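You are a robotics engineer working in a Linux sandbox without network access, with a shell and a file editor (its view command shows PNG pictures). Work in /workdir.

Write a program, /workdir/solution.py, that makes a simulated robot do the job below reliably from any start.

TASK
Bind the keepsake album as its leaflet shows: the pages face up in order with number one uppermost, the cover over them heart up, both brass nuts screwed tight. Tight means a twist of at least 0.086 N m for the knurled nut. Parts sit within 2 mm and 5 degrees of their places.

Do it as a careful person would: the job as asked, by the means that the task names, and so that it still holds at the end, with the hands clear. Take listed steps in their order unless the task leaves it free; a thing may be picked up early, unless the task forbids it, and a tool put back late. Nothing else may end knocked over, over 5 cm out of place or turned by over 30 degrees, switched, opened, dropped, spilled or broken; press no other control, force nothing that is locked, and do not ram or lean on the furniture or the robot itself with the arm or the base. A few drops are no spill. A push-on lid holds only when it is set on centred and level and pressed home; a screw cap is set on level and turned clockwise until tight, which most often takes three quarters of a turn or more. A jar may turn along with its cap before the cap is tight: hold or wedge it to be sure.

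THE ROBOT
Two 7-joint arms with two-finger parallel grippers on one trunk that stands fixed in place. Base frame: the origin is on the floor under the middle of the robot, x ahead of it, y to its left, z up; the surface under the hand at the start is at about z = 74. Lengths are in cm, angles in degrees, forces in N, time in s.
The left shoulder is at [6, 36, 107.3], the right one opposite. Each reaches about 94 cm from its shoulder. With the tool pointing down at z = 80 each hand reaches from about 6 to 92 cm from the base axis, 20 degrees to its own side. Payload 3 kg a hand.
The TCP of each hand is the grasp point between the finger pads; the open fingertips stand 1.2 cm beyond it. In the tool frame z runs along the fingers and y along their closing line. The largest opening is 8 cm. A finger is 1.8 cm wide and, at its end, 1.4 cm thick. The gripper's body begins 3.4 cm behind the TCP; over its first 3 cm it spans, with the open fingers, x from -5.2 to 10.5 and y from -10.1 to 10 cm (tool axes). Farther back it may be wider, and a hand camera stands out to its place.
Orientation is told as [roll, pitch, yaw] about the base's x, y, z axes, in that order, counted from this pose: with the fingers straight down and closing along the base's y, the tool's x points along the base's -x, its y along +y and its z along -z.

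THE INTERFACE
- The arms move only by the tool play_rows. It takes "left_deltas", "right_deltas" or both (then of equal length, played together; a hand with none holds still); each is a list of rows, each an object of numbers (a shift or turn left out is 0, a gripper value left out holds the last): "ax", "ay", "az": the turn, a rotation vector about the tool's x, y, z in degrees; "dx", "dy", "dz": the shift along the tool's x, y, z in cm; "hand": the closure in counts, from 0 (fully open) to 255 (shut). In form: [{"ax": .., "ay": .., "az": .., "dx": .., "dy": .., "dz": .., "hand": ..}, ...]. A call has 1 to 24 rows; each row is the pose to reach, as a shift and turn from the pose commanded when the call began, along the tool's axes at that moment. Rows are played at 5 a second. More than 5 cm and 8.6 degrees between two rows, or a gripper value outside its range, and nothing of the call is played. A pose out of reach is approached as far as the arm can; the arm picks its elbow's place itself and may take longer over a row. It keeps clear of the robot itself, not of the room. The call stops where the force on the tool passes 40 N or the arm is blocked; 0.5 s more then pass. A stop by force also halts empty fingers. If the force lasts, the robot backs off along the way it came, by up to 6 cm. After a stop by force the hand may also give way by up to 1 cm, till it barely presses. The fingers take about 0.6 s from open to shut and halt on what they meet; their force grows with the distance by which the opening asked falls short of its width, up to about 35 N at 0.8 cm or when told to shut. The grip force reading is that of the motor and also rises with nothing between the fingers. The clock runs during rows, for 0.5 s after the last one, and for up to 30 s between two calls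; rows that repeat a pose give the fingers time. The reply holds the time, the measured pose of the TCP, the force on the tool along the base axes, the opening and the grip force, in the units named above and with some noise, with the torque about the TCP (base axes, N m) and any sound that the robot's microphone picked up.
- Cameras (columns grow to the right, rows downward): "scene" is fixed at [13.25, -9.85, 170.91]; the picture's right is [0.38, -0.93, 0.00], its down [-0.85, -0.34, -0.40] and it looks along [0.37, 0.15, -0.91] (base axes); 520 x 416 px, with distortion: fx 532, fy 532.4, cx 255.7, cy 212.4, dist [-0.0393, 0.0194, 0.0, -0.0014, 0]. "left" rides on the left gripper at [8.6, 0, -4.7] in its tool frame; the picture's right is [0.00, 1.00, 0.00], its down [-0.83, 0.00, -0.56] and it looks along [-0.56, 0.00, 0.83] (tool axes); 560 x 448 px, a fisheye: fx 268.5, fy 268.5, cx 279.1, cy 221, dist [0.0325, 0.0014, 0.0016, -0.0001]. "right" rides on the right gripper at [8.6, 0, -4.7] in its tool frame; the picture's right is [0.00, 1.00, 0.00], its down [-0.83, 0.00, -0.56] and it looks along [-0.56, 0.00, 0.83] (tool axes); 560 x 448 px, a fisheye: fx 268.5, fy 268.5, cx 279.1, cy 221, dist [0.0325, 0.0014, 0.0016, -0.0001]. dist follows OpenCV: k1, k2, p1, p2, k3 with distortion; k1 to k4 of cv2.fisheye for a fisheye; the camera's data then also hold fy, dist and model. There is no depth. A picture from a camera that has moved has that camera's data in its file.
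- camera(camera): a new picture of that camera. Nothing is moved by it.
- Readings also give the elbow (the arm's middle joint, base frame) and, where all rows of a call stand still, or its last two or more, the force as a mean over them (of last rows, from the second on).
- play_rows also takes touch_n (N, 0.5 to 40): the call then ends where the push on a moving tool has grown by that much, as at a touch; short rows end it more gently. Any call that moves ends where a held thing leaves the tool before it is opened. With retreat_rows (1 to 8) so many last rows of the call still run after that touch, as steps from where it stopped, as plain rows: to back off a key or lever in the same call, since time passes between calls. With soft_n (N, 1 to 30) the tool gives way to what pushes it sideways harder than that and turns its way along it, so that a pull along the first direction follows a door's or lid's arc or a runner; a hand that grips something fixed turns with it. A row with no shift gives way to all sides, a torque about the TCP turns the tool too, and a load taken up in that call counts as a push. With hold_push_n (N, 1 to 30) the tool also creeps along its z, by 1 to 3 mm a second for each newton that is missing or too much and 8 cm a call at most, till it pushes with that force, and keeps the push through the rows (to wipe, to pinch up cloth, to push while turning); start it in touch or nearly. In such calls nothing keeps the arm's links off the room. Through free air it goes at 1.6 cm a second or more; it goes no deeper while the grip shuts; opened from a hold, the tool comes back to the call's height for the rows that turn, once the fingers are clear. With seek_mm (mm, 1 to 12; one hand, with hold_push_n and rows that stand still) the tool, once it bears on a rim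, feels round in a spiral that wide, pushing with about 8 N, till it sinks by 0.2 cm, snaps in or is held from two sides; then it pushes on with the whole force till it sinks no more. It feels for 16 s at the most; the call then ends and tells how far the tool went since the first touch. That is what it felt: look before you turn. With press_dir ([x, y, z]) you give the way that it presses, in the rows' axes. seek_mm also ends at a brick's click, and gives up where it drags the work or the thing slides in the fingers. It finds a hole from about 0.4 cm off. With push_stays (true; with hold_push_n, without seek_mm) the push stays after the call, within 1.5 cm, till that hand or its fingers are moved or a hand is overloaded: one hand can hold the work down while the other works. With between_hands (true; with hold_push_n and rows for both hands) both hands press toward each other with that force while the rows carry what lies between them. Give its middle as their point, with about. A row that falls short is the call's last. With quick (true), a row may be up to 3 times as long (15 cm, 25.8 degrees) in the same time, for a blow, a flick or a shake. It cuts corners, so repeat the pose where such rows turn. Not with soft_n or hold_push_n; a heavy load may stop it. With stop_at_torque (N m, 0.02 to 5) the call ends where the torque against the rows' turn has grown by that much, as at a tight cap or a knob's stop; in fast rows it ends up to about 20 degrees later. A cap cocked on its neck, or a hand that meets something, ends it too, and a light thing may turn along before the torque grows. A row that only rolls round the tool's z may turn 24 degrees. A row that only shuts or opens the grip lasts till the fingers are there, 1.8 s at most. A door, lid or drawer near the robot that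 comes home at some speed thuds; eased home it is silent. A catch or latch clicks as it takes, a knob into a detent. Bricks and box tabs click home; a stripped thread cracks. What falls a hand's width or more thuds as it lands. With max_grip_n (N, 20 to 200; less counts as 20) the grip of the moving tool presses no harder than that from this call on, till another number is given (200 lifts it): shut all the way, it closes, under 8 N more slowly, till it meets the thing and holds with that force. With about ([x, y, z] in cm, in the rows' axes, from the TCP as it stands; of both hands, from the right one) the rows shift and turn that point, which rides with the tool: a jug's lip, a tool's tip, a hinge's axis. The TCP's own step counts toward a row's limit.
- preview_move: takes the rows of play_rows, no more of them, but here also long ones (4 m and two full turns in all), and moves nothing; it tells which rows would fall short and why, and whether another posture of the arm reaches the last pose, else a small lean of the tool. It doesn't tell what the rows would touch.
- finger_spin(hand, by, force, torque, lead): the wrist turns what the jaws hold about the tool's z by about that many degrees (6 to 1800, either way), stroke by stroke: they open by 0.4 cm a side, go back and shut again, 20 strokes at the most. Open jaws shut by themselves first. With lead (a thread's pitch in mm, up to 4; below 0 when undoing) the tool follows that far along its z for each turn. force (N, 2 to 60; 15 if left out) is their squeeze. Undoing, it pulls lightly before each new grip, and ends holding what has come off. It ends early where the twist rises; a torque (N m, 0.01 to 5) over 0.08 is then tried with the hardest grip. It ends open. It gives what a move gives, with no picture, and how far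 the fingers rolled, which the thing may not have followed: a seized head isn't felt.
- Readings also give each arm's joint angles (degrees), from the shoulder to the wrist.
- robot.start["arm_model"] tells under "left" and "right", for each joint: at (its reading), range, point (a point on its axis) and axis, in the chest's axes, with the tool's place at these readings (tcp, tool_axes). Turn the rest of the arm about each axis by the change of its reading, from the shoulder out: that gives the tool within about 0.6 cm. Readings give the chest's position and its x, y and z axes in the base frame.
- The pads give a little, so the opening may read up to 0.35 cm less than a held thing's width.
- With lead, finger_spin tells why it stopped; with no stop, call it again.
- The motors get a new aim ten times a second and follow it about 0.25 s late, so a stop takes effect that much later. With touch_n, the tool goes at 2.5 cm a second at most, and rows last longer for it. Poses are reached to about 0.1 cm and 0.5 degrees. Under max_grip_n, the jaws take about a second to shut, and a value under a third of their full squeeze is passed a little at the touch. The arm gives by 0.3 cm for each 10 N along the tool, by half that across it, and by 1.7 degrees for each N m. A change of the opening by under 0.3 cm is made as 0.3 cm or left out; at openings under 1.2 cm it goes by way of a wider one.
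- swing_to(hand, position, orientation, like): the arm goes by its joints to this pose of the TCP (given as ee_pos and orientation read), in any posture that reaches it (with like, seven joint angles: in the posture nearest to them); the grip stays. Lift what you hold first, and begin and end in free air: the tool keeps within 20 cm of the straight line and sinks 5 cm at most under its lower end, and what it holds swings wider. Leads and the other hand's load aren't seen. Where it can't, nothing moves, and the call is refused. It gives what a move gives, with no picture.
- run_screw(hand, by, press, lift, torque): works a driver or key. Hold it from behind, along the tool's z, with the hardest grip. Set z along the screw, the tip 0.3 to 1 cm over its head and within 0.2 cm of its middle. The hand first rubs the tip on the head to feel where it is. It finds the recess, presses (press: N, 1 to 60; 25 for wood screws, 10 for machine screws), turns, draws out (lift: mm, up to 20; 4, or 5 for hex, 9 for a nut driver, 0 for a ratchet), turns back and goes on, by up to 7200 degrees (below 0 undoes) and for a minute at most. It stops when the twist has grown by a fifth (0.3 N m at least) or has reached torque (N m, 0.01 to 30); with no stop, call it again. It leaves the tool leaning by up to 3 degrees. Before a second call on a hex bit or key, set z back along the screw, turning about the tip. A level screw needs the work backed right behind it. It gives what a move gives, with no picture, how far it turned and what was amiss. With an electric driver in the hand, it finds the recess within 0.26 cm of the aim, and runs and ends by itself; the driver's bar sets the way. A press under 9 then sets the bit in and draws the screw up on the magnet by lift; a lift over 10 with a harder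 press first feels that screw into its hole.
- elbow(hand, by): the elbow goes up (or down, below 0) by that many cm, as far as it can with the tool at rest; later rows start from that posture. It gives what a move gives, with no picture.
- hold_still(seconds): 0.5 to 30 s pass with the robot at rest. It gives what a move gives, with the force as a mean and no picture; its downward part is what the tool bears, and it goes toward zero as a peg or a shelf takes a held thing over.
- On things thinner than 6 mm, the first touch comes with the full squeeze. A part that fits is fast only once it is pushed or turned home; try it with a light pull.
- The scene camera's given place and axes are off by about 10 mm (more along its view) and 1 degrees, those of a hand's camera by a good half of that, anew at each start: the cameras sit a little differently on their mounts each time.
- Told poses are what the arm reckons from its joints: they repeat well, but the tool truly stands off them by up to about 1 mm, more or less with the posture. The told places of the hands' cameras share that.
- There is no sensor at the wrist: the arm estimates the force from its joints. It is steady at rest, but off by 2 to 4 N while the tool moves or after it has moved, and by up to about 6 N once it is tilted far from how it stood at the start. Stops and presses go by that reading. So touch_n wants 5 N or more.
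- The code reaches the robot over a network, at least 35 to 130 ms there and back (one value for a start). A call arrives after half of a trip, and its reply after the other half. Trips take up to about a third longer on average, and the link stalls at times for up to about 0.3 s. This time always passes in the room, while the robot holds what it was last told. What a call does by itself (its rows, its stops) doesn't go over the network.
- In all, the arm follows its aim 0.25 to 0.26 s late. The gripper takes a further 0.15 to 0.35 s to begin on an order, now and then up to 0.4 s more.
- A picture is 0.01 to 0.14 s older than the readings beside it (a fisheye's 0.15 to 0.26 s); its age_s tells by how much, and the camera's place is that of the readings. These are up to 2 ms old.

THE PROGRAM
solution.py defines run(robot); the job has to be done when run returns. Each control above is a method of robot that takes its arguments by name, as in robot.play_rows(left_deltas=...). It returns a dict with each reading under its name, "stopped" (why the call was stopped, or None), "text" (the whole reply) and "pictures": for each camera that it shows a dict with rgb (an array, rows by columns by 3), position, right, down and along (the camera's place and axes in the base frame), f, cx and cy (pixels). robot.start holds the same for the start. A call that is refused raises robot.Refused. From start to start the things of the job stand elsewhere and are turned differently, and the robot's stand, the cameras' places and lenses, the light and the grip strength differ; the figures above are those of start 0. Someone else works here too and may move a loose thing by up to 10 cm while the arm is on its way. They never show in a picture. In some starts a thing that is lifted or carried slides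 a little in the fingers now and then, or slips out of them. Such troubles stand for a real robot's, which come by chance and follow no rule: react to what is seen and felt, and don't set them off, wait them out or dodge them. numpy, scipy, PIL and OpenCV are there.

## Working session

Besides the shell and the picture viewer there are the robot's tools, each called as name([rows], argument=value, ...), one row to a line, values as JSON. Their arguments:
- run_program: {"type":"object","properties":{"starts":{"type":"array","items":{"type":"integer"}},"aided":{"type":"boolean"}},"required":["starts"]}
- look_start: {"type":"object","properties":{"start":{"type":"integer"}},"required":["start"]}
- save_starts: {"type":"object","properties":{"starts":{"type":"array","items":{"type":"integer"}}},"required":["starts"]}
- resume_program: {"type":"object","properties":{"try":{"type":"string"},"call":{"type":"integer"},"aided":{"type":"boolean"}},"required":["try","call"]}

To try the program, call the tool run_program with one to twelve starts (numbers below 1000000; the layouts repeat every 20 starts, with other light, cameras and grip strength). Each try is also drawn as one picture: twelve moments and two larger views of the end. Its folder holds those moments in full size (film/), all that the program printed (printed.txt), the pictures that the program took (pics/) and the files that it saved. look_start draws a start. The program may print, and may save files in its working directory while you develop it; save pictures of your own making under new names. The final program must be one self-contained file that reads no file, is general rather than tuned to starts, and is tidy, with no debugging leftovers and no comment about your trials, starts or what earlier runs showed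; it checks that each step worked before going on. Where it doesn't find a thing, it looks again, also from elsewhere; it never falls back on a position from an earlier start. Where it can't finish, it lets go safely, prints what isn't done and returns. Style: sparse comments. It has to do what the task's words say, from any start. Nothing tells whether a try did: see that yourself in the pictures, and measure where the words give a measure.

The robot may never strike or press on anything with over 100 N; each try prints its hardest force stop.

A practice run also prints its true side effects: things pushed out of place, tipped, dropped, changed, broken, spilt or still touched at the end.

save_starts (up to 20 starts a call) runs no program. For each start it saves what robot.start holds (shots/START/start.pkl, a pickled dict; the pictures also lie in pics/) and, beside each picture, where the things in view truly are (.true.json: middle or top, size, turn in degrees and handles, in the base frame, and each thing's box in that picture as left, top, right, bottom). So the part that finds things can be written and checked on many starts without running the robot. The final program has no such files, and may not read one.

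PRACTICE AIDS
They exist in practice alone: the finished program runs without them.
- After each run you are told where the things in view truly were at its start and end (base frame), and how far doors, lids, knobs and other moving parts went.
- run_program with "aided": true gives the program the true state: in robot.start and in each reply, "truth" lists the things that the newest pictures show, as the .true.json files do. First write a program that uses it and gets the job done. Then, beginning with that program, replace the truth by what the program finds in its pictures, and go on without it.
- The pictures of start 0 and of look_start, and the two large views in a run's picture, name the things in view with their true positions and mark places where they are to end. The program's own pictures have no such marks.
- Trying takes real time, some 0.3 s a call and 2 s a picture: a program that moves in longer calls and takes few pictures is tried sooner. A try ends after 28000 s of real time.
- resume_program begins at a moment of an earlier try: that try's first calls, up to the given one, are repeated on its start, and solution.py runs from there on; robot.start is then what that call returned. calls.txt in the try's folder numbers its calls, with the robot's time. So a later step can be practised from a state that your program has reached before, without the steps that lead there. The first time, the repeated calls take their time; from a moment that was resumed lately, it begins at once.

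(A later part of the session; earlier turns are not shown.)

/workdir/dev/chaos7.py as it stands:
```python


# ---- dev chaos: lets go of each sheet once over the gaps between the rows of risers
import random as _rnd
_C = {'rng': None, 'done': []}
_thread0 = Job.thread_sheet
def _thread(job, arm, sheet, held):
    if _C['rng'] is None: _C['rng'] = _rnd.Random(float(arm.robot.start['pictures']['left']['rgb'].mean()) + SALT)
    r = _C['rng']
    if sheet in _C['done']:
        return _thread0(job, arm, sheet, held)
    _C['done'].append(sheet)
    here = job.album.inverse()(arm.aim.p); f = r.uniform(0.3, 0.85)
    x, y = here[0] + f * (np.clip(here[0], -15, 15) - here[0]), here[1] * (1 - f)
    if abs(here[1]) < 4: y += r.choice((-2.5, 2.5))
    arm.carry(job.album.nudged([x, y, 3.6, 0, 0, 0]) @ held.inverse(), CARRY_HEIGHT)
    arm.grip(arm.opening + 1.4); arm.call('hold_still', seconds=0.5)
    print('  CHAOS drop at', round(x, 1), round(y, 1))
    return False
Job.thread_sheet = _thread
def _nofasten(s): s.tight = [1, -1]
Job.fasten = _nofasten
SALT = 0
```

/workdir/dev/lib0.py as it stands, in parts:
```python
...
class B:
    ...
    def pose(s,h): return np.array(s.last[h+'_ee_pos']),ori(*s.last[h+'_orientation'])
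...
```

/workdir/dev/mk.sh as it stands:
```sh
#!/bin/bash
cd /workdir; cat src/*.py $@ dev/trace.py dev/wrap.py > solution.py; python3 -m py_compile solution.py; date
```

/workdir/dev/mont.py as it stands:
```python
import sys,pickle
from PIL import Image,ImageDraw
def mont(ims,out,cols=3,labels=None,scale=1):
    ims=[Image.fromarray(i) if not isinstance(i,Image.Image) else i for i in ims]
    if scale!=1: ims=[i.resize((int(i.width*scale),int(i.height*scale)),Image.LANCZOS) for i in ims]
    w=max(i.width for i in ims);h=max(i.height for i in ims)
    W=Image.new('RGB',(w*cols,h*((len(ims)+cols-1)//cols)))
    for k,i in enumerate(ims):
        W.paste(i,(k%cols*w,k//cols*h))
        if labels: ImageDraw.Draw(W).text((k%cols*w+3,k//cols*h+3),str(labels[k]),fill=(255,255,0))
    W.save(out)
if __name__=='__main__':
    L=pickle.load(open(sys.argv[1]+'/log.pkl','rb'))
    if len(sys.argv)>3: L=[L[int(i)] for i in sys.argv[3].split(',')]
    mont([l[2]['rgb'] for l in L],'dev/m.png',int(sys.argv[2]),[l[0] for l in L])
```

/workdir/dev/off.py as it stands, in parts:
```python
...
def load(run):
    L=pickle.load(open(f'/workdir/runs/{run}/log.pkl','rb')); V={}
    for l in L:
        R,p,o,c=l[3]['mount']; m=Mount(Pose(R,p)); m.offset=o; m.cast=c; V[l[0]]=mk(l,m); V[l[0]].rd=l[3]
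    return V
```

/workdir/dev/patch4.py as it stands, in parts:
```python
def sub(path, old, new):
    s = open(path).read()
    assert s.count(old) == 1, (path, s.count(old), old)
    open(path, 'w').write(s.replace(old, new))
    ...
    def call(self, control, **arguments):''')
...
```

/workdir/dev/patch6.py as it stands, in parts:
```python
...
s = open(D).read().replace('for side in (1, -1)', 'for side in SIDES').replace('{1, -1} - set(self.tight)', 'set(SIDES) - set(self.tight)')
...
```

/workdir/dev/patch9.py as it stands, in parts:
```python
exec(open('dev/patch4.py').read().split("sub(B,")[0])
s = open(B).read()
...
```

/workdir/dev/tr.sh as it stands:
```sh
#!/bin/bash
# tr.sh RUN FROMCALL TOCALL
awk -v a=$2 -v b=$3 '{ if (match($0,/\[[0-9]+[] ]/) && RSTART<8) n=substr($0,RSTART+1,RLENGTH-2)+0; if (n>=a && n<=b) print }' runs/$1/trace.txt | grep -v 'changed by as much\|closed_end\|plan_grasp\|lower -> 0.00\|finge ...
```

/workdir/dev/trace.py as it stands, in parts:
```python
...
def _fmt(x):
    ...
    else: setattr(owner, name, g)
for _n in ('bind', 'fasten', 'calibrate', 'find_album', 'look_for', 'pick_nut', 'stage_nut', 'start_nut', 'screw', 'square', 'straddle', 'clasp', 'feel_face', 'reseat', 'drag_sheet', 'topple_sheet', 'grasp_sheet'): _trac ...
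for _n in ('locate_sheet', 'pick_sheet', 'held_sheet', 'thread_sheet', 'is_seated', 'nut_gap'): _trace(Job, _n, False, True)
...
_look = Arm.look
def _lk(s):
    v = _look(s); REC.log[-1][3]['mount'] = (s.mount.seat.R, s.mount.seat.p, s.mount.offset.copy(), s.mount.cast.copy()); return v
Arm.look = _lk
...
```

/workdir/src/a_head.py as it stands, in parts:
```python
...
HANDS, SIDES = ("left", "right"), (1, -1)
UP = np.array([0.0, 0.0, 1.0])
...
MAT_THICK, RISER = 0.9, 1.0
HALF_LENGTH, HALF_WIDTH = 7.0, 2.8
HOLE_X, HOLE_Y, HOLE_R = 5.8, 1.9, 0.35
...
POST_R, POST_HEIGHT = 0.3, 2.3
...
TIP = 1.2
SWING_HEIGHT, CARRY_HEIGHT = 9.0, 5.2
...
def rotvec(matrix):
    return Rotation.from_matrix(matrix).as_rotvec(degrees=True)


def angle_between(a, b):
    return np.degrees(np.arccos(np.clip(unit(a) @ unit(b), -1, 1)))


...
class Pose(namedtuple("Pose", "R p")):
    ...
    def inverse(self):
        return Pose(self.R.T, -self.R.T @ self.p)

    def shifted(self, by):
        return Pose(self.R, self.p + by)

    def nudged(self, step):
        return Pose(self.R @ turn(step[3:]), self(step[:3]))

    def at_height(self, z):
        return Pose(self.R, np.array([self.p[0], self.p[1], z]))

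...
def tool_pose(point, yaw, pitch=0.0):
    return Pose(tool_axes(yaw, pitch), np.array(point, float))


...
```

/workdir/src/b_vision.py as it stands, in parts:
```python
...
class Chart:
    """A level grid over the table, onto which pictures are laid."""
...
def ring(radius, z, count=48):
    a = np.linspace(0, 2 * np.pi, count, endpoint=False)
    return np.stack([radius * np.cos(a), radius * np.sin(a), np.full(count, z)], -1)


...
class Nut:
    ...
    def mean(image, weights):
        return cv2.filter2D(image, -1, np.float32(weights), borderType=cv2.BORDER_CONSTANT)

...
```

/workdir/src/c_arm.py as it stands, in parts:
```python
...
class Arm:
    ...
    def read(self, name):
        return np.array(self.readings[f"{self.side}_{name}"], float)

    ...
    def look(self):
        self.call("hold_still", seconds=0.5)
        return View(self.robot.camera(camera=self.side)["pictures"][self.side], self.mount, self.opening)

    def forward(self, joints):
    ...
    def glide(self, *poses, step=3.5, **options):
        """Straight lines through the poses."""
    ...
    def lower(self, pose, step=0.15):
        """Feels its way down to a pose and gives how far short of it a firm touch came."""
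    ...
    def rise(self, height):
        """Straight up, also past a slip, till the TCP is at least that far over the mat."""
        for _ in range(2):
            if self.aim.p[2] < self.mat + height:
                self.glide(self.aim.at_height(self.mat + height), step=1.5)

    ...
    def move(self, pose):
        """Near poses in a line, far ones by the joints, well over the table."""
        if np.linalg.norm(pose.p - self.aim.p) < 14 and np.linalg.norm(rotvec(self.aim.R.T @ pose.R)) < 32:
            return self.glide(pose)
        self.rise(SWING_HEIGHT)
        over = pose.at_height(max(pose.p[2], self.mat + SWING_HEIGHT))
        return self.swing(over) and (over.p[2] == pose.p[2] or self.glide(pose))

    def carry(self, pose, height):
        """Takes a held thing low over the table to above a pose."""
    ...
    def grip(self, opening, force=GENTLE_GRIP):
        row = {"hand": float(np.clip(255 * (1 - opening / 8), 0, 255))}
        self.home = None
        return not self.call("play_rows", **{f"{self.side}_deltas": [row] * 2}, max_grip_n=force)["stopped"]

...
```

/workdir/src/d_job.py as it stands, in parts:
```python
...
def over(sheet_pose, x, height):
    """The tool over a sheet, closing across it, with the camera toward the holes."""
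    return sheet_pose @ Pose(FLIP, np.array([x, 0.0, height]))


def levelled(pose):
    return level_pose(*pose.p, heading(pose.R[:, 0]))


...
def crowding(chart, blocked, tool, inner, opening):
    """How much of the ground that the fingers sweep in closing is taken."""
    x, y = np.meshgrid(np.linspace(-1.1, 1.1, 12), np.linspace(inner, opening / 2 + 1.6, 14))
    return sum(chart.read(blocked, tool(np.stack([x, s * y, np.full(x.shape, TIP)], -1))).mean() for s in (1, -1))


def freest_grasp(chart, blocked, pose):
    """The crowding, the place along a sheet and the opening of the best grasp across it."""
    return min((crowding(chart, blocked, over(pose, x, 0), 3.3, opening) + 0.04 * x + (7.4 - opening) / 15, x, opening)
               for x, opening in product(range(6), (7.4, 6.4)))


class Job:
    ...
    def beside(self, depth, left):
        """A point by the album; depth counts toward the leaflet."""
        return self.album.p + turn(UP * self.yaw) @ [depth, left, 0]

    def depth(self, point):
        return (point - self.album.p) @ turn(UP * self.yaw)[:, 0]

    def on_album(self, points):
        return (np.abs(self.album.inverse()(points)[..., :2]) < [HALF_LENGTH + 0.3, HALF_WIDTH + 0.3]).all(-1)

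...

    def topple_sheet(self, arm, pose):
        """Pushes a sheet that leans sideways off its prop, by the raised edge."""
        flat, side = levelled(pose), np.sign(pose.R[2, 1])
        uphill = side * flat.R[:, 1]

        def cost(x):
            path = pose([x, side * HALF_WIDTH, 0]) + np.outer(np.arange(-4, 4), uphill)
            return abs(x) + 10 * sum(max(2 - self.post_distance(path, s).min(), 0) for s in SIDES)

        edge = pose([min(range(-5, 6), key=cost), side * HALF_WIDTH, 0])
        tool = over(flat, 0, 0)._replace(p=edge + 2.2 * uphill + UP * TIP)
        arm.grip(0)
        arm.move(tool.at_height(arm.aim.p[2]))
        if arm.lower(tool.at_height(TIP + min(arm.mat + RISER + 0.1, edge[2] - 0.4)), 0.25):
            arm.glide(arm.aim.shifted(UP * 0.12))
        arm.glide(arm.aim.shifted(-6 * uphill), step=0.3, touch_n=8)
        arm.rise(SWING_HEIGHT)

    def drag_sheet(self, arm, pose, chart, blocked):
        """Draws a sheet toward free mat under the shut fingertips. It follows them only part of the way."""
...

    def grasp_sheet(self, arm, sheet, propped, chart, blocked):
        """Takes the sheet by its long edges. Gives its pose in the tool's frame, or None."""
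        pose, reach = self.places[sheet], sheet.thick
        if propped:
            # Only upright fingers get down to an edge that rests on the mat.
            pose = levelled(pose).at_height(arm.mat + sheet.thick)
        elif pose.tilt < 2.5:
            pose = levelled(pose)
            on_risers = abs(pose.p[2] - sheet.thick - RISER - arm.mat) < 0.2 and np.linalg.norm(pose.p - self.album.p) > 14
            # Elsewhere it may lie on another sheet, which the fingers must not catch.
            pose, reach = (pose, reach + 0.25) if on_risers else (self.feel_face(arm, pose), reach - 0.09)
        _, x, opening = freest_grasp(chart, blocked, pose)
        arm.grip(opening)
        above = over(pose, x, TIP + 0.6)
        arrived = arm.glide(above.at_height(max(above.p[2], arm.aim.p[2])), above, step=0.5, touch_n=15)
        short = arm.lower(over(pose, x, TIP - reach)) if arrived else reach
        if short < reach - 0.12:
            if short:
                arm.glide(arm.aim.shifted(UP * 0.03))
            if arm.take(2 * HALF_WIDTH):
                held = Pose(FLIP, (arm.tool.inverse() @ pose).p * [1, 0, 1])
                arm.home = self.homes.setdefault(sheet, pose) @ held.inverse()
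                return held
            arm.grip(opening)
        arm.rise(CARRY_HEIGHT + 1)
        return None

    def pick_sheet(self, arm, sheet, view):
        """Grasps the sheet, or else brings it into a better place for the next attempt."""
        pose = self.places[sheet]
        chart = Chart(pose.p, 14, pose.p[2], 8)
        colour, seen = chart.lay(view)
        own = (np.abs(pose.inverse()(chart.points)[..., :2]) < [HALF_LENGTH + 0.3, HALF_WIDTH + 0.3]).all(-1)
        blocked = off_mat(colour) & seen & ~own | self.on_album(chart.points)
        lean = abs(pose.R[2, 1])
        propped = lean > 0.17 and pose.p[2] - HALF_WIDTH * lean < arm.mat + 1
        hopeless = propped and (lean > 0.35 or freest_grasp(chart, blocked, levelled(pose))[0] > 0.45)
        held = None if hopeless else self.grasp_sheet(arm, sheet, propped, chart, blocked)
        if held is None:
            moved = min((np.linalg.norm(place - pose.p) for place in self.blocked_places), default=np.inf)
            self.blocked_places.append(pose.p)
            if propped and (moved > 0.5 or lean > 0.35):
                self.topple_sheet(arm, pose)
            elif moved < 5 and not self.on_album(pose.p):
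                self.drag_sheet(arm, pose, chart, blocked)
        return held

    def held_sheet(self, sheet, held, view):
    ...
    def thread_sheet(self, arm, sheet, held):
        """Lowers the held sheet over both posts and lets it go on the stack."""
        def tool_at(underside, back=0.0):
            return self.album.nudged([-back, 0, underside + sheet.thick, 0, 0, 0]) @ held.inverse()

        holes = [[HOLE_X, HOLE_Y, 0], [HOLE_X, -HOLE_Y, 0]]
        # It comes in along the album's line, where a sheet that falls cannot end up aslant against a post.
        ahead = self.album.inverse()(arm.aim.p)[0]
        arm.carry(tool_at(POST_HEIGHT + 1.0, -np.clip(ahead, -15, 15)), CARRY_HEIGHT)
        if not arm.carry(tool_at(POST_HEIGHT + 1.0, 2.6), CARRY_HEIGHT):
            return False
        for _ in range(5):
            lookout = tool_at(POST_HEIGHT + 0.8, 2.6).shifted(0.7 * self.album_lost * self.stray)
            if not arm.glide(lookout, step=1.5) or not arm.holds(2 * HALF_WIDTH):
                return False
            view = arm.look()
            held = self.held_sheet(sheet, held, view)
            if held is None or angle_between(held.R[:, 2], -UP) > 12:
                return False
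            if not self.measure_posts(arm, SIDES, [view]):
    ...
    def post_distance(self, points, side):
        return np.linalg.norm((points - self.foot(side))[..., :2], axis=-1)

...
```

```bash
cd /workdir; dev/tr.sh 023_start270 54 106 220; python3 - <<'E'
exec(open('dev/off.py').read())
V=load('023_start270')
for k,v in V.items():
    if 40<k<140: print(k, v.rd['right_ee_pos'], v.rd['right_orientation'], v.rd['right_ft_force'])
E
```

```text
 [54] thread_sheet -> False four[56.9, -17.6, 76.0] y-90.0 t19
The fingers have lost page four; looking for it.
 [61] locate_sheet -> V four[56.9, -17.6, 76.0] y-90.0 t19
 [61] is_seated -> False four[56.9, -17.6, 76.0] y-90.0 t19
 [61 t75] > grasp_sheet [right page four True C A]
 [65] STOP play_rows stopped in row 1 (right hand): the held thing left the tool; the commanded pose is now the measured one
 [66] STOP play_rows stopped in row 1 (right hand): the force on the tool passed its limit at 40 N (the readings are from after the stop); the commanded pose is now the me
 [67] grasp_sheet -> None four[56.0, -17.6, 76.2] y-90.0 t24
 [67 t85] > topple_sheet [right <[ 56.92 -17.62 76.02] r[14.1 14.5 88.9]>]
 [72] topple_sheet -> None N[40.5, 3.2, 75.5] y-115.0 t0 N[38.5, -27.1, 75.5] y-23.0 t0
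 [72] pick_sheet -> None four[58.0, -17.6, 75.8] y-92.0 t14
 [79] locate_sheet -> V four[58.0, -17.6, 75.8] y-92.0 t14
 [79] is_seated -> False four[58.0, -17.6, 75.8] y-92.0 t14
 [79 t104] > grasp_sheet [right page four True C A]
 [83] grasp_sheet -> <[-0.85 -0. 0.97] rf[0. 0. 0.]> four[58.0, -17.5, 75.8] y-93.0 t14
 [83] pick_sheet -> <[-0.85 -0. 0.97] rf[0. 0. 0.]> four[58.0, -17.5, 75.8] y-93.0 t14
 fit held_sheet Fit(<[55.39 -3.26 79.52] r[10.4 11. 88.1]> 0.93)
 [89] held_sheet -> <[-0.69 0.03 0.24] rf[14.2 -0.6 1. ]> four[55.4, -3.3, 79.4] y-91.0 t14
 [89] thread_sheet -> False four[55.4, -3.3, 79.4] y-91.0 t14
 [94] put_back -> None 
 [101] locate_sheet -> V four[62.6, -25.7, 76.1] y-91.0 t0
 [101] is_seated -> False four[62.6, -25.7, 76.1] y-91.0 t0
 [101 t135] > grasp_sheet [right page four False C A]
 [105] grasp_sheet -> <[ 0.19 -0. 0.68] rf[0. 0. 0.]> four[62.6, -25.7, 76.1] y-91.0 t2
 [105] pick_sheet -> <[ 0.19 -0. 0.68] rf[0. 0. 0.]> four[62.6, -25.7, 76.1] y-91.0 t2
 fit held_sheet Fit(<[55.34 -3.31 78.84] r[-1.3 -1.4 89.8]> 0.94)
43 [61.65, -29.35, 84.97] [-0.1, 0.1, -90.2] [1.0, 0.9, -1.1]
46 [62.64, -25.59, 79.54] [-0.1, 0.1, -90.2] [1.5, 0.6, -0.2]
58 [56.73, -21.66, 84.87] [-0.1, 0.1, -90.2] [1.5, 0.2, -0.1]
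61 [56.93, -17.64, 79.54] [-0.1, 0.1, -90.2] [1.6, 1.0, -0.2]
76 [56.88, -21.83, 85.02] [0.5, 0.1, -90.8] [0.1, 0.9, -1.4]
79 [57.99, -17.8, 79.55] [0.3, 0.1, -92.2] [0.2, -0.3, -0.1]
89 [55.35, -2.55, 79.76] [0.6, 0.2, -90.5] [0.2, 0.3, -0.6]
98 [62.66, -29.86, 85.19] [0.6, 0.3, -90.5] [0.6, -0.1, -0.4]
101 [62.58, -25.91, 79.62] [0.4, 0.2, -91.9] [1.7, 0.1, -0.7]
111 [55.35, -3.56, 79.45] [0.5, 0.4, -90.6] [0.6, 0.1, -0.6]
115 [55.42, -0.98, 78.15] [-0.7, 0.7, -90.7] [0.7, 0.0, 3.0]
119 [55.43, -3.55, 79.43] [-2.1, -3.9, -90.6] [0.5, 0.5, 0.5]
123 [55.48, -0.94, 78.13] [-1.9, -3.4, -90.7] [0.9, 0.4, 1.8]
127 [55.4, -3.5, 79.42] [-3.1, -8.3, -90.6] [0.3, 0.4, -0.8]
131 [55.45, -0.83, 78.12] [-3.1, -8.1, -90.6] [1.5, -0.9, 1.6]
135 [55.41, -3.41, 79.5] [-4.1, -12.7, -90.4] [1.3, 0.4, -0.4]
```

View /workdir/runs/023_start279/film.png

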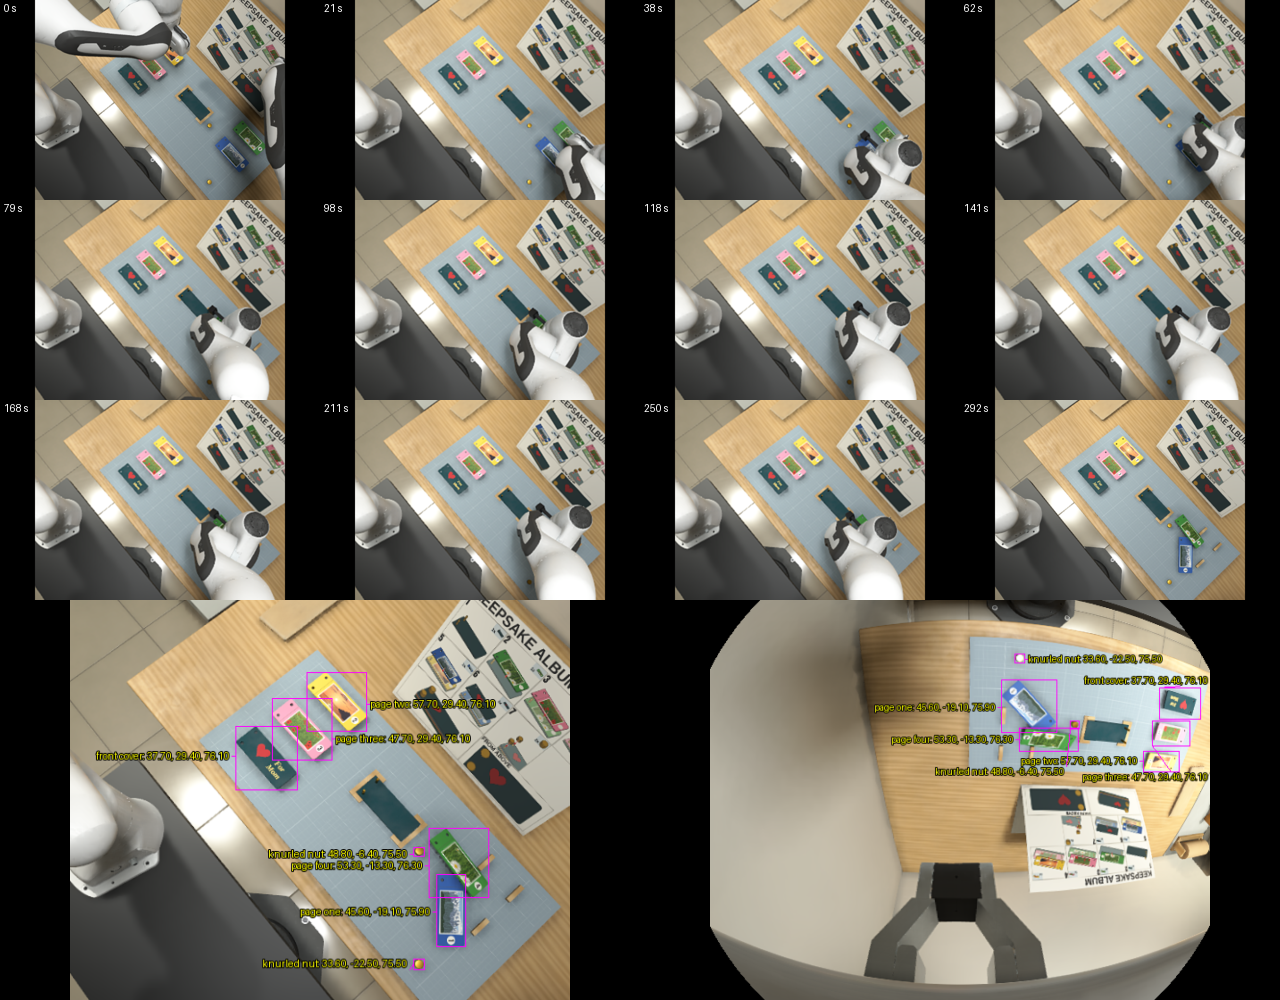

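```bash
cd /workdir; for r in 268 271 272 273 274 275 276 279 280; do echo == $r; grep -c 'CHAOS' runs/023_start$r/trace.txt; grep -E '> (topple|drag)_sheet|passed its limit|Stopped' runs/023_start$r/trace.txt | sed 's/  */ /g' | cut -c1-130; done; diff <(cat src/*.py) runs/023_start270/solution.py | head -40
```

```text
== 268
5
== 271
5
 [147 t200] > topple_sheet [left <[56.71 13.73 75.86] r[ 9.5 9.1 89.6]>]
 [168 t240] > drag_sheet [left <[57.67 13.72 75.27] r[ 0.6 0.2 89.7]> C A]
 [193 t288] > drag_sheet [left <[57.59 13.32 75.27] r[ 0.6 0.1 86.6]> C A]
 [218 t337] > drag_sheet [left <[57.51 12.83 75.28] r[ 0.3 0.1 83. ]> C A]
 [243 t386] > drag_sheet [left <[57.42 12.49 75.28] r[ 0.3 -0.2 81.3]> C A]
 [268 t436] > drag_sheet [left <[57.4 12.33 75.25] r[ 0.1 0. 81.4]> C A]
== 272
5
 [65] STOP play_rows stopped in row 1 (right hand): the force on the tool passed its limit at 40 N (the readings are from after th
 [66] STOP play_rows stopped in row 1 (right hand): the force on the tool passed its limit at 40 N (the readings are from after th
 [67 t82] > topple_sheet [right <[ 52.24 -18.14 75.95] r[13.3 13.1 89.3]>]
 [148 t191] > topple_sheet [left <[52.06 16.94 75.79] r[ 8.7 8.6 90.3]>]
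 [170 t227] > drag_sheet [left <[52.59 16.94 75.26] r[-0.3 -0.6 89.6]> C A]
 [196 t268] > drag_sheet [left <[52.57 16.9 75.23] r[-0. -0.1 89.2]> C A]
 [222 t310] > drag_sheet [left <[52.52 16.86 75.22] r[-0.4 -0.4 88.7]> C A]
== 273
5
== 274
5
 [65 t86] > topple_sheet [right <[ 53.4 -29.84 75.77] r[-8.8 -8.6 89.9]>]
 [87 t128] > drag_sheet [right <[ 52.87 -29.83 75.23] r[-0.1 -0.2 89.2]> C A]
 [95] STOP play_rows stopped in row 13 (right hand): the force on the tool passed its limit at 40 N (the readings are from after t
 [112 t174] > drag_sheet [right <[ 52.92 -29.56 75.25] r[ 0. -0. 88.3]> C A]
 [138 t224] > drag_sheet [right <[ 52.98 -29.09 75.25] r[ 0.2 0.3 86.8]> C A]
 [146] STOP play_rows stopped in row 10 (right hand): the force on the tool passed its limit at 40 N (the readings are from after 
 [163 t269] > drag_sheet [right <[ 53.06 -28.82 75.23] r[ 0. 0.2 85.8]> C A]
 [171] STOP play_rows stopped in row 8 (right hand): the force on the tool passed its limit at 40 N (the readings are from after t
 [188 t314] > drag_sheet [right <[ 53.09 -28.67 75.24] r[-0.2 -0.2 85.2]> C A]
 [214 t363] > drag_sheet [right <[ 53.25 -28.14 75.26] r[ 0.2 -0.1 83.6]> C A]
 [239 t408] > drag_sheet [right <[ 53.31 -28.09 75.26] r[ 0.2 0.3 82.2]> C A]
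 [247] STOP play_rows stopped in row 4 (right hand): the force on the tool passed its limit at 40 N (the readings are from after t
 [264 t452] > drag_sheet [right <[ 53.34 -28.07 75.25] r[ 0.1 -0. 81.9]> C A]
 [272] STOP play_rows stopped in row 6 (right hand): the force on the tool passed its limit at 40 N (the readings are from after t
 [289 t497] > drag_sheet [right <[ 53.36 -28.06 75.24] r[-0.2 -0.2 81.8]> C A]
 [297] STOP play_rows stopped in row 4 (right hand): the force on the tool passed its limit at 40 N (the readings are from after t
== 275
2
 [147 t185] > topple_sheet [left <[51.34 25.35 75.89] r[10.5 10.2 89. ]>]
 [168 t224] > drag_sheet [left <[52.62 25.31 75.25] r[-0.1 -0.3 90.4]> C A]
 [193 t268] > drag_sheet [left <[52.31 25.65 75.28] r[ 0.4 -0.1 92. ]> C A]
 [218 t313] > drag_sheet [left <[52.28 25.67 75.25] r[ 0.2 -0.2 92.3]> C A]
 [242 t356] > drag_sheet [left <[52.29 25.7 75.24] r[ 0.3 0. 92.9]> C A]
 [267 t401] > drag_sheet [left <[50.85 25.87 75.26] r[ 0.2 0. 94.5]> C A]
 [292 t446] > drag_sheet [left <[50.87 25.91 75.26] r[ 0.6 0.3 95.3]> C A]
 [317 t490] > drag_sheet [left <[49.34 26.05 75.27] r[ 0.1 -0.1 96.6]> C A]
 [342 t535] > drag_sheet [left <[47.85 26.18 75.27] r[ 0.3 -0.1 98. ]> C A]
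 [367 t579] > drag_sheet [left <[46.28 26.28 75.26] r[ 0.3 0.1 99.4]> C A]
 [392 t623] > drag_sheet [left <[44.73 26.41 75.29] r[ 0.2 -0.3 101.2]> C A]
Stopped: page three could not be put on the posts face up. Not done: page three is not on the posts; page two is not on the posts;
== 276
5
 [67 t90] > topple_sheet [right <[ 51.91 -12.81 76.08] r[14.2 14.1 89.3]>]
== 279
1
 [65] STOP play_rows stopped in row 1 (right hand): the force on the tool passed its limit at 40 N (the readings are from after th
 [67 t83] > topple_sheet [right <[ 51.92 -12.97 76. ] r[13.9 14. 88.8]>]
 [84] STOP play_rows stopped in row 1 (right hand): the force on the tool passed its limit at 40 N (the readings are from after th
 [85 t115] > topple_sheet [right <[ 52.94 -13.02 76.01] r[14.5 14.5 88. ]>]
 [99 t137] > topple_sheet [right <[ 52.4 -12.97 76.15] r[16.6 17.7 91. ]>]
 [111 t155] > topple_sheet [right <[ 52.9 -13.08 76.13] r[16.6 16.7 88.8]>]
 [123 t173] > topple_sheet [right <[ 53. -13.07 76.12] r[16.5 16.4 87.1]>]
 [135 t190] > topple_sheet [right <[ 53.04 -13.08 76.16] r[17.2 16.9 86.6]>]
 [147 t208] > topple_sheet [right <[ 53.09 -13.08 76.16] r[16.4 16.4 86.2]>]
 [159 t225] > topple_sheet [right <[ 53.16 -13.14 76.14] r[17.3 16.5 85. ]>]
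 [171 t242] > topple_sheet [right <[ 53.28 -13.17 76.31] r[20.5 19.2 83.8]>]
 [183 t259] > topple_sheet [right <[ 53.28 -13.24 76.31] r[20.5 19.1 83.6]>]
 [195 t277] > topple_sheet [right <[ 53.29 -13.26 76.29] r[20.3 19. 83.3]>]
Stopped: page four could not be put on the posts face up. Not done: page four is not on the posts; page three is not on the posts;
== 280
5
1547a1548,1667
> 
> 
> # ---- dev chaos: lets go of each sheet once over the gaps between the rows of risers
> import random as _rnd
> _C = {'rng': None, 'done': []}
> _thread0 = Job.thread_sheet
> def _thread(job, arm, sheet, held):
>     if _C['rng'] is None: _C['rng'] = _rnd.Random(float(arm.robot.start['pictures']['left']['rgb'].mean()) + SALT)
>     r = _C['rng']
>     if sheet in _C['done']:
>         return _thread0(job, arm, sheet, held)
>     _C['done'].append(sheet)
>     here = job.album.inverse()(arm.aim.p); f = r.uniform(0.3, 0.85)
>     x, y = here[0] + f * (np.clip(here[0], -15, 15) - here[0]), here[1] * (1 - f)
>     if abs(here[1]) < 4: y += r.choice((-2.5, 2.5))
>     arm.carry(job.album.nudged([x, y, 3.6, 0, 0, 0]) @ held.inverse(), CARRY_HEIGHT)
>     arm.grip(arm.opening + 1.4); arm.call('hold_still', seconds=0.5)
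>     print('  CHAOS drop at', round(x, 1), round(y, 1))
>     return False
> Job.thread_sheet = _thread
> def _nofasten(s): s.tight = [1, -1]
> Job.fasten = _nofasten
> SALT = 0
> 
> 
> # ---- dev trace
> def _fmt(x):
>     if isinstance(x, Fit): return 'Fit(%s %.2f)' % (_fmt(x.pose), x.share)
>     if isinstance(x, Pose): return '<%s r%s>' % (x.p, np.round(rotvec(x.R), 1) if x.R[2,2] > -0.5 else 'f'+str(np.round(rotvec(x.R@FLIP), 1)))
>     if isinstance(x, Arm): return x.side
>     if isinstance(x, Sheet): return x.name
>     if isinstance(x, (View, Job, Chart, Posts, Nut, Mount)): return type(x).__name__[0]
>     if isinstance(x, np.ndarray) and x.ndim > 1: return 'A'
>     if isinstance(x, (list, tuple)): return '[' + ' '.join(_fmt(a) for a in x) + ']'
>     if isinstance(x, (float, np.floating)): return '%.2f' % x
>     return str(x)
> _depth = [0]
> def _truth(names):
>     return ' '.join('%s%s y%s t%s' % (t['name'][-5:], t['centre'], t['yaw'], t['tilt']) for t in REC.last.get('truth', []) if any(n in t['name'] for n in names))
```

```bash
cd /workdir; python3 - <<'E'
import json,glob
for n in range(20):
    T={}
    for f in glob.glob(f'shots/{n}/pics/*.true.json'):
        d=json.load(open(f)); d=d if isinstance(d,list) else d.get('things',d)
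        for t in d: T[t['name']]=t
    if n==0: print(T.keys()); print([v for k,v in T.items() if 'leaf' in k or 'back' in k])
    c=lambda t: t.get('centre') or t.get('middle') or t.get('top')
    b=[c(v) for k,v in T.items() if 'back' in k or 'album' in k]
    if not b: print(n,'no back',list(T)); continue
    b=b[0]
    print(n,b[:2],' '.join('%s(%.1f,%.1f)'%(k[-5:],c(v)[0]-b[0],c(v)[1]-b[1]) for k,v in sorted(T.items()) if 'nut' not in k and 'back' not in k))
E
```

```text
dict_keys(['page four', 'page three', 'page two', 'page one', 'front cover', 'knurled nut', 'back cover with posts', 'keepsake album project board', 'cardboard base', 'keepsake album leaflet'])
[{'name': 'back cover with posts', 'centre': [55.2, -5.6, 76.3], 'size': [14.0, 5.6, 2.8], 'yaw': -90.0, 'tilt': 0, 'foot_top_z': [74.9, 77.7], 'box': [39, 136, 131, 191]}, {'name': 'keepsake album leaflet', 'centre': [82.7, -8.1, 87.3], 'size': [42.0, 19.3, 26.5], 'yaw': -94.0, 'tilt': 0, 'foot_top_z': [74.0, 100.5], 'box': [-20, 241, 240, 440]}]
0 [55.2, -5.6]  base(15.8,48.0) cover(-12.5,25.0) aflet(27.5,-2.5) board(-4.0,0.0)  four(7.5,-25.0) e one(-2.5,-25.0) three(-2.5,25.0) e two(7.5,25.0)
1 [78.4, 3.2]  base(-5.7,47.5) cover(-40.7,26.2) aflet(0.0,0.0) board(-32.2,1.2)  four(-20.7,-23.8) e one(-30.7,-23.8) three(-30.7,26.2) e two(-20.7,26.2)
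2 [50.2, 4.4]  base(5.7,50.5) cover(-12.5,25.0) aflet(27.1,6.3) board(-4.0,0.0)  four(7.5,-25.0) e one(-2.5,-25.0) three(-2.5,25.0) e two(7.5,25.0)
3 [55.2, -5.6]  base(18.4,50.6) cover(-12.5,25.0) aflet(27.0,-4.7) board(-4.0,0.0)  four(7.5,-25.0) e one(-2.5,-25.0) three(-2.5,25.0) e two(7.5,25.0)
4 [78.7, 3.7]  base(-9.4,46.3) cover(-41.0,20.7) aflet(0.0,0.0) board(-32.5,-4.3)  four(-21.0,-29.3) e one(-31.0,-29.3) three(-31.0,20.7) e two(-21.0,20.7)
5 [75.7, 0.3]  base(-23.3,42.5) cover(-38.0,19.1) aflet(0.0,0.0) board(-29.5,-5.9)  four(-18.0,-30.9) e one(-28.0,-30.9) three(-28.0,19.1) e two(-18.0,19.1)
6 [50.2, -5.6]  base(13.4,49.5) cover(-12.5,25.0) aflet(25.6,-3.0) board(-4.0,0.0)  four(7.5,-25.0) e one(-2.5,-25.0) three(-2.5,25.0) e two(7.5,25.0)
7 [50.2, -5.6]  base(20.2,50.1) cover(-12.5,25.0) aflet(27.0,-1.4) board(-4.0,0.0)  four(7.5,-25.0) e one(-2.5,-25.0) three(-2.5,25.0) e two(7.5,25.0)
8 [50.2, 4.4]  base(15.8,49.2) cover(-12.5,25.0) aflet(26.3,-2.6) board(-4.0,0.0)  four(7.5,-25.0) e one(-2.5,-25.0) three(-2.5,25.0) e two(7.5,25.0)
9 [50.2, 4.4]  base(15.3,47.0) cover(-12.5,25.0) aflet(29.4,-2.3) board(-4.0,0.0)  four(7.5,-25.0) e one(-2.5,-25.0) three(-2.5,25.0) e two(7.5,25.0)
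10 [55.2, -0.6]  base(17.2,48.5) cover(-12.5,25.0) aflet(27.6,-9.0) board(-4.0,0.0)  four(7.5,-25.0) e one(-2.5,-25.0) three(-2.5,25.0) e two(7.5,25.0)
11 [82.7, -12.2]  base(-11.9,56.0) cover(-40.0,31.6) aflet(0.0,0.0) board(-31.5,6.6)  four(-20.0,-18.4) e one(-30.0,-18.4) three(-30.0,31.6) e two(-20.0,31.6)
12 [50.2, -0.6] cover(-12.5,25.0) aflet(27.4,-2.7) board(-4.0,0.0)  four(7.5,-25.0) e one(-2.5,-25.0) three(-2.5,25.0) e two(7.5,25.0)
13 [77.8, -5.1]  base(-3.7,52.4) cover(-40.1,29.5) aflet(0.0,0.0) board(-31.6,4.5)  four(-20.1,-20.5) e one(-30.1,-20.5) three(-30.1,29.5) e two(-20.1,29.5)
14 [50.2, -10.6]  base(6.3,48.3) cover(-12.5,25.0) aflet(25.6,0.3) board(-4.0,0.0)  four(7.5,-25.0) e one(-2.5,-25.0) three(-2.5,25.0) e two(7.5,25.0)
15 [50.2, 4.4]  base(5.5,49.2) cover(-12.5,25.0) aflet(26.8,-5.6) board(-4.0,0.0)  four(7.5,-25.0) e one(-2.5,-25.0) three(-2.5,25.0) e two(7.5,25.0)
16 [77.3, -3.7] cover(-39.6,33.1) aflet(0.0,0.0) board(-31.1,8.1)  four(-19.6,-16.9) e one(-29.6,-16.9) three(-29.6,33.1) e two(-19.6,33.1)
17 [76.8, -3.3]  base(-22.6,57.6) cover(-39.1,32.7) aflet(0.0,0.0) board(-30.6,7.7)  four(-19.1,-17.3) e one(-29.1,-17.3) three(-29.1,32.7) e two(-19.1,32.7)
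18 [60.2, 4.4]  base(11.5,50.6) cover(-12.5,25.0) aflet(28.7,4.9) board(-4.0,0.0)  four(7.5,-25.0) e one(-2.5,-25.0) three(-2.5,25.0) e two(7.5,25.0)
19 [78.2, 2.3]  base(-7.7,51.4) cover(-40.5,27.1) aflet(0.0,0.0) board(-32.0,2.1)  four(-20.5,-22.9) e one(-30.5,-22.9) three(-30.5,27.1) e two(-20.5,27.1)
```

```bash
cd /workdir; mkdir -p dev/src_v5; cp src/*.py dev/src_v5/; cat > dev/patch10.py <<'E'
exec(open('dev/patch4.py').read().split("sub(B,")[0])
s = open(D).read()
a, b = s.index('    def topple_sheet('), s.index('    def grasp_sheet(')
s = s[:a] + '''    def shove(self, arm, edge, way):
        """Pushes a sheet some way by a point on its upper edge, with the shut fingers."""
        tool = tool_pose(edge - 2.2 * way, self.yaw)
        arm.grip(0)
        if arm.move(tool.at_height(arm.aim.p[2])):
            if arm.lower(tool.at_height(TIP + np.clip(edge[2] - 0.4, arm.mat + 0.08, arm.mat + RISER + 0.1)), 0.25):
                arm.glide(arm.aim.shifted(UP * 0.12))
            arm.glide(arm.aim.shifted(6 * way), step=0.3, touch_n=8)
        arm.rise(SWING_HEIGHT)

    def sideways_shove(self, pose):
        """The point and the way to push a leaning sheet off its prop, clear of the posts."""
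        side = np.sign(pose.R[2, 1])
        downhill = -side * levelled(pose).R[:, 1]

        def cost(x):
            path = pose([x, side * HALF_WIDTH, 0]) + np.outer(np.arange(-3, 5), downhill)
            return abs(x) + 10 * sum(max(2 - self.post_distance(path, s).min(), 0) for s in SIDES)

        return pose([min(range(-5, 6), key=cost), side * HALF_WIDTH, 0]), downhill

    def endways_shoves(self, pose, chart, blocked):
        """The points and the ways to slide a sheet along its length, the one toward more room first."""
        flat = levelled(pose)

        def cost(sign):
            behind = chart.read(blocked, flat(ring(1.2, 0) - [sign * (HALF_LENGTH + 2.2), 0, 0])).mean()
            return freest_grasp(chart, blocked, flat.nudged([4 * sign, 0, 0, 0, 0, 0]))[0] + 2 * behind

        return [(pose([-sign * HALF_LENGTH, 0, 0]), sign * flat.R[:, 0]) for sign in sorted(SIDES, key=cost)]

''' + s[b:]
open(D, 'w').write(s)

sub(D, '''    return min((crowding(chart, blocked, over(pose, x, 0), 3.3, opening) + 0.04 * x + (7.4 - opening) / 15, x, opening)
               for x, opening in product(range(6), (7.4, 6.4)))
''', '''    def cost(x, opening):
        return crowding(chart, blocked, over(pose, x, 0), 3.3, opening) + 0.04 * abs(x) + 0.2 * (x < 0) + (7.4 - opening) / 15

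    return min((cost(x, opening), x, opening) for x, opening in product(range(-5, 6), (7.4, 6.4)))
''')
sub(D, '''                arm.home = self.homes.setdefault(sheet, pose) @ held.inverse()
                return held
''', '''                arm.home = self.homes.setdefault(sheet, pose) @ held.inverse()
                return arm.tool.inverse() @ self.places[sheet] if propped else held
''')
sub(D, '''        chart = Chart(pose.p, 14, pose.p[2], 8)''', '''        chart = Chart(pose.p, 15, pose.p[2], 8)''')
sub(D, '''        hopeless = propped and (lean > 0.35 or freest_grasp(chart, blocked, levelled(pose))[0] > 0.45)
        held = None if hopeless else self.grasp_sheet(arm, sheet, propped, chart, blocked)
        if held is None:
            moved = min((np.linalg.norm(place - pose.p) for place in self.blocked_places), default=np.inf)
            self.blocked_places.append(pose.p)
            if propped and (moved > 0.5 or lean > 0.35):
                self.topple_sheet(arm, pose)
            elif moved < 5 and not self.on_album(pose.p):
                self.drag_sheet(arm, pose, chart, blocked)
        return held
''', '''        tries = sum(np.linalg.norm(place - pose.p) < 2.5 for place in self.blocked_places)
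        doubtful = propped and (lean > 0.28 or freest_grasp(chart, blocked, levelled(pose))[0] > 0.6)
        held = None if doubtful and tries < 3 else self.grasp_sheet(arm, sheet, propped, chart, blocked)
        if held is None:
            self.blocked_places.append(pose.p)
            shoves = [self.sideways_shove(pose) if propped else None]
            if not self.on_album(pose.p):
                shoves += self.endways_shoves(pose, chart, blocked)
            if shoves[tries % len(shoves)]:
                self.shove(arm, *shoves[tries % len(shoves)])
        return held
''')
sub(D, '''        holes = [[HOLE_X, HOLE_Y, 0], [HOLE_X, -HOLE_Y, 0]]
        # It comes in along the album's line, where a sheet that falls cannot end up aslant against a post.
        ahead = self.album.inverse()(arm.aim.p)[0]
        arm.carry(tool_at(POST_HEIGHT + 1.0, -np.clip(ahead, -15, 15)), CARRY_HEIGHT)
        if not arm.carry(tool_at(POST_HEIGHT + 1.0, 2.6), CARRY_HEIGHT):
            return False
''', '''        if held.p[0] > 0.5 or angle_between(held.R[:, 2], -UP) > 9:
            return False
        # The way leads out of the sheet's own row, across the free mat, and in along the album's line.
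        start = (arm.aim @ held).p
        in_line = tool_at(POST_HEIGHT + 1.0, -np.clip(self.album.inverse()(start)[0], -14, 14))
        in_row = in_line.shifted(self.beside(min(self.depth(start), 4), 0) - self.album.p)
        if not all(arm.carry(pose, CARRY_HEIGHT) for pose in (in_row, in_line, tool_at(POST_HEIGHT + 1.0, 2.6))):
            return False
        holes = [[HOLE_X, HOLE_Y, 0], [HOLE_X, -HOLE_Y, 0]]
''')
sub(C, '''        self.call("hold_still", seconds=0.5)
        return View''', '''        self.call("hold_still", seconds=0.5)
        self.aim = self.tool
        return View''')
sub('dev/trace.py', "'drag_sheet', 'topple_sheet'", "'shove'")
sub('dev/trace.py', '''    v = _look(s); ''', '''    was = s.aim; v = _look(s); off = was.inverse() @ s.aim
    if np.linalg.norm(off.p) > 0.08 or np.linalg.norm(rotvec(off.R)) > 0.4: print('   [%d] aim off' % REC.n, _fmt(off))
    ''')
E
python3 dev/patch10.py && dev/mk.sh dev/chaos7.py && awk 'length>130{print FILENAME": "FNR": "length}' src/*.py; grep -n 'hopeless\|tries' src/d_job.py
```

```text
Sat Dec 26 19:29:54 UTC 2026
345:        tries = sum(np.linalg.norm(place - pose.p) < 2.5 for place in self.blocked_places)
347:        held = None if doubtful and tries < 3 else self.grasp_sheet(arm, sheet, propped, chart, blocked)
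353:            if shoves[tries % len(shoves)]:
354:                self.shove(arm, *shoves[tries % len(shoves)])
```

```bash
cd /workdir; cat > dev/patch11.py <<'E'
exec(open('dev/patch4.py').read().split("sub(B,")[0])
sub(D, '''        if not all(arm.carry(pose, CARRY_HEIGHT) for pose in (in_row, in_line, tool_at(POST_HEIGHT + 1.0, 2.6))):
            return False
''', '''        arm.carry(in_row, CARRY_HEIGHT)
        arm.carry(in_line, CARRY_HEIGHT)
        if not arm.carry(tool_at(POST_HEIGHT + 1.0, 2.6), CARRY_HEIGHT):
            return False
''')
sub(D, '''        doubtful = propped and (lean > 0.28 or freest_grasp(chart, blocked, levelled(pose))[0] > 0.6)
        held = None if doubtful and tries < 3 else self.grasp_sheet(arm, sheet, propped, chart, blocked)
''', '''        awkward = lean > 0.28 or freest_grasp(chart, blocked, levelled(pose))[0] > 0.6
        hopeless = propped and (lean > 0.4 or awkward and tries < 3)
        held = None if hopeless else self.grasp_sheet(arm, sheet, propped, chart, blocked)
''')
E
python3 dev/patch11.py && dev/mk.sh dev/chaos7.py
```

```text
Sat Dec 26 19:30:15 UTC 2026
```

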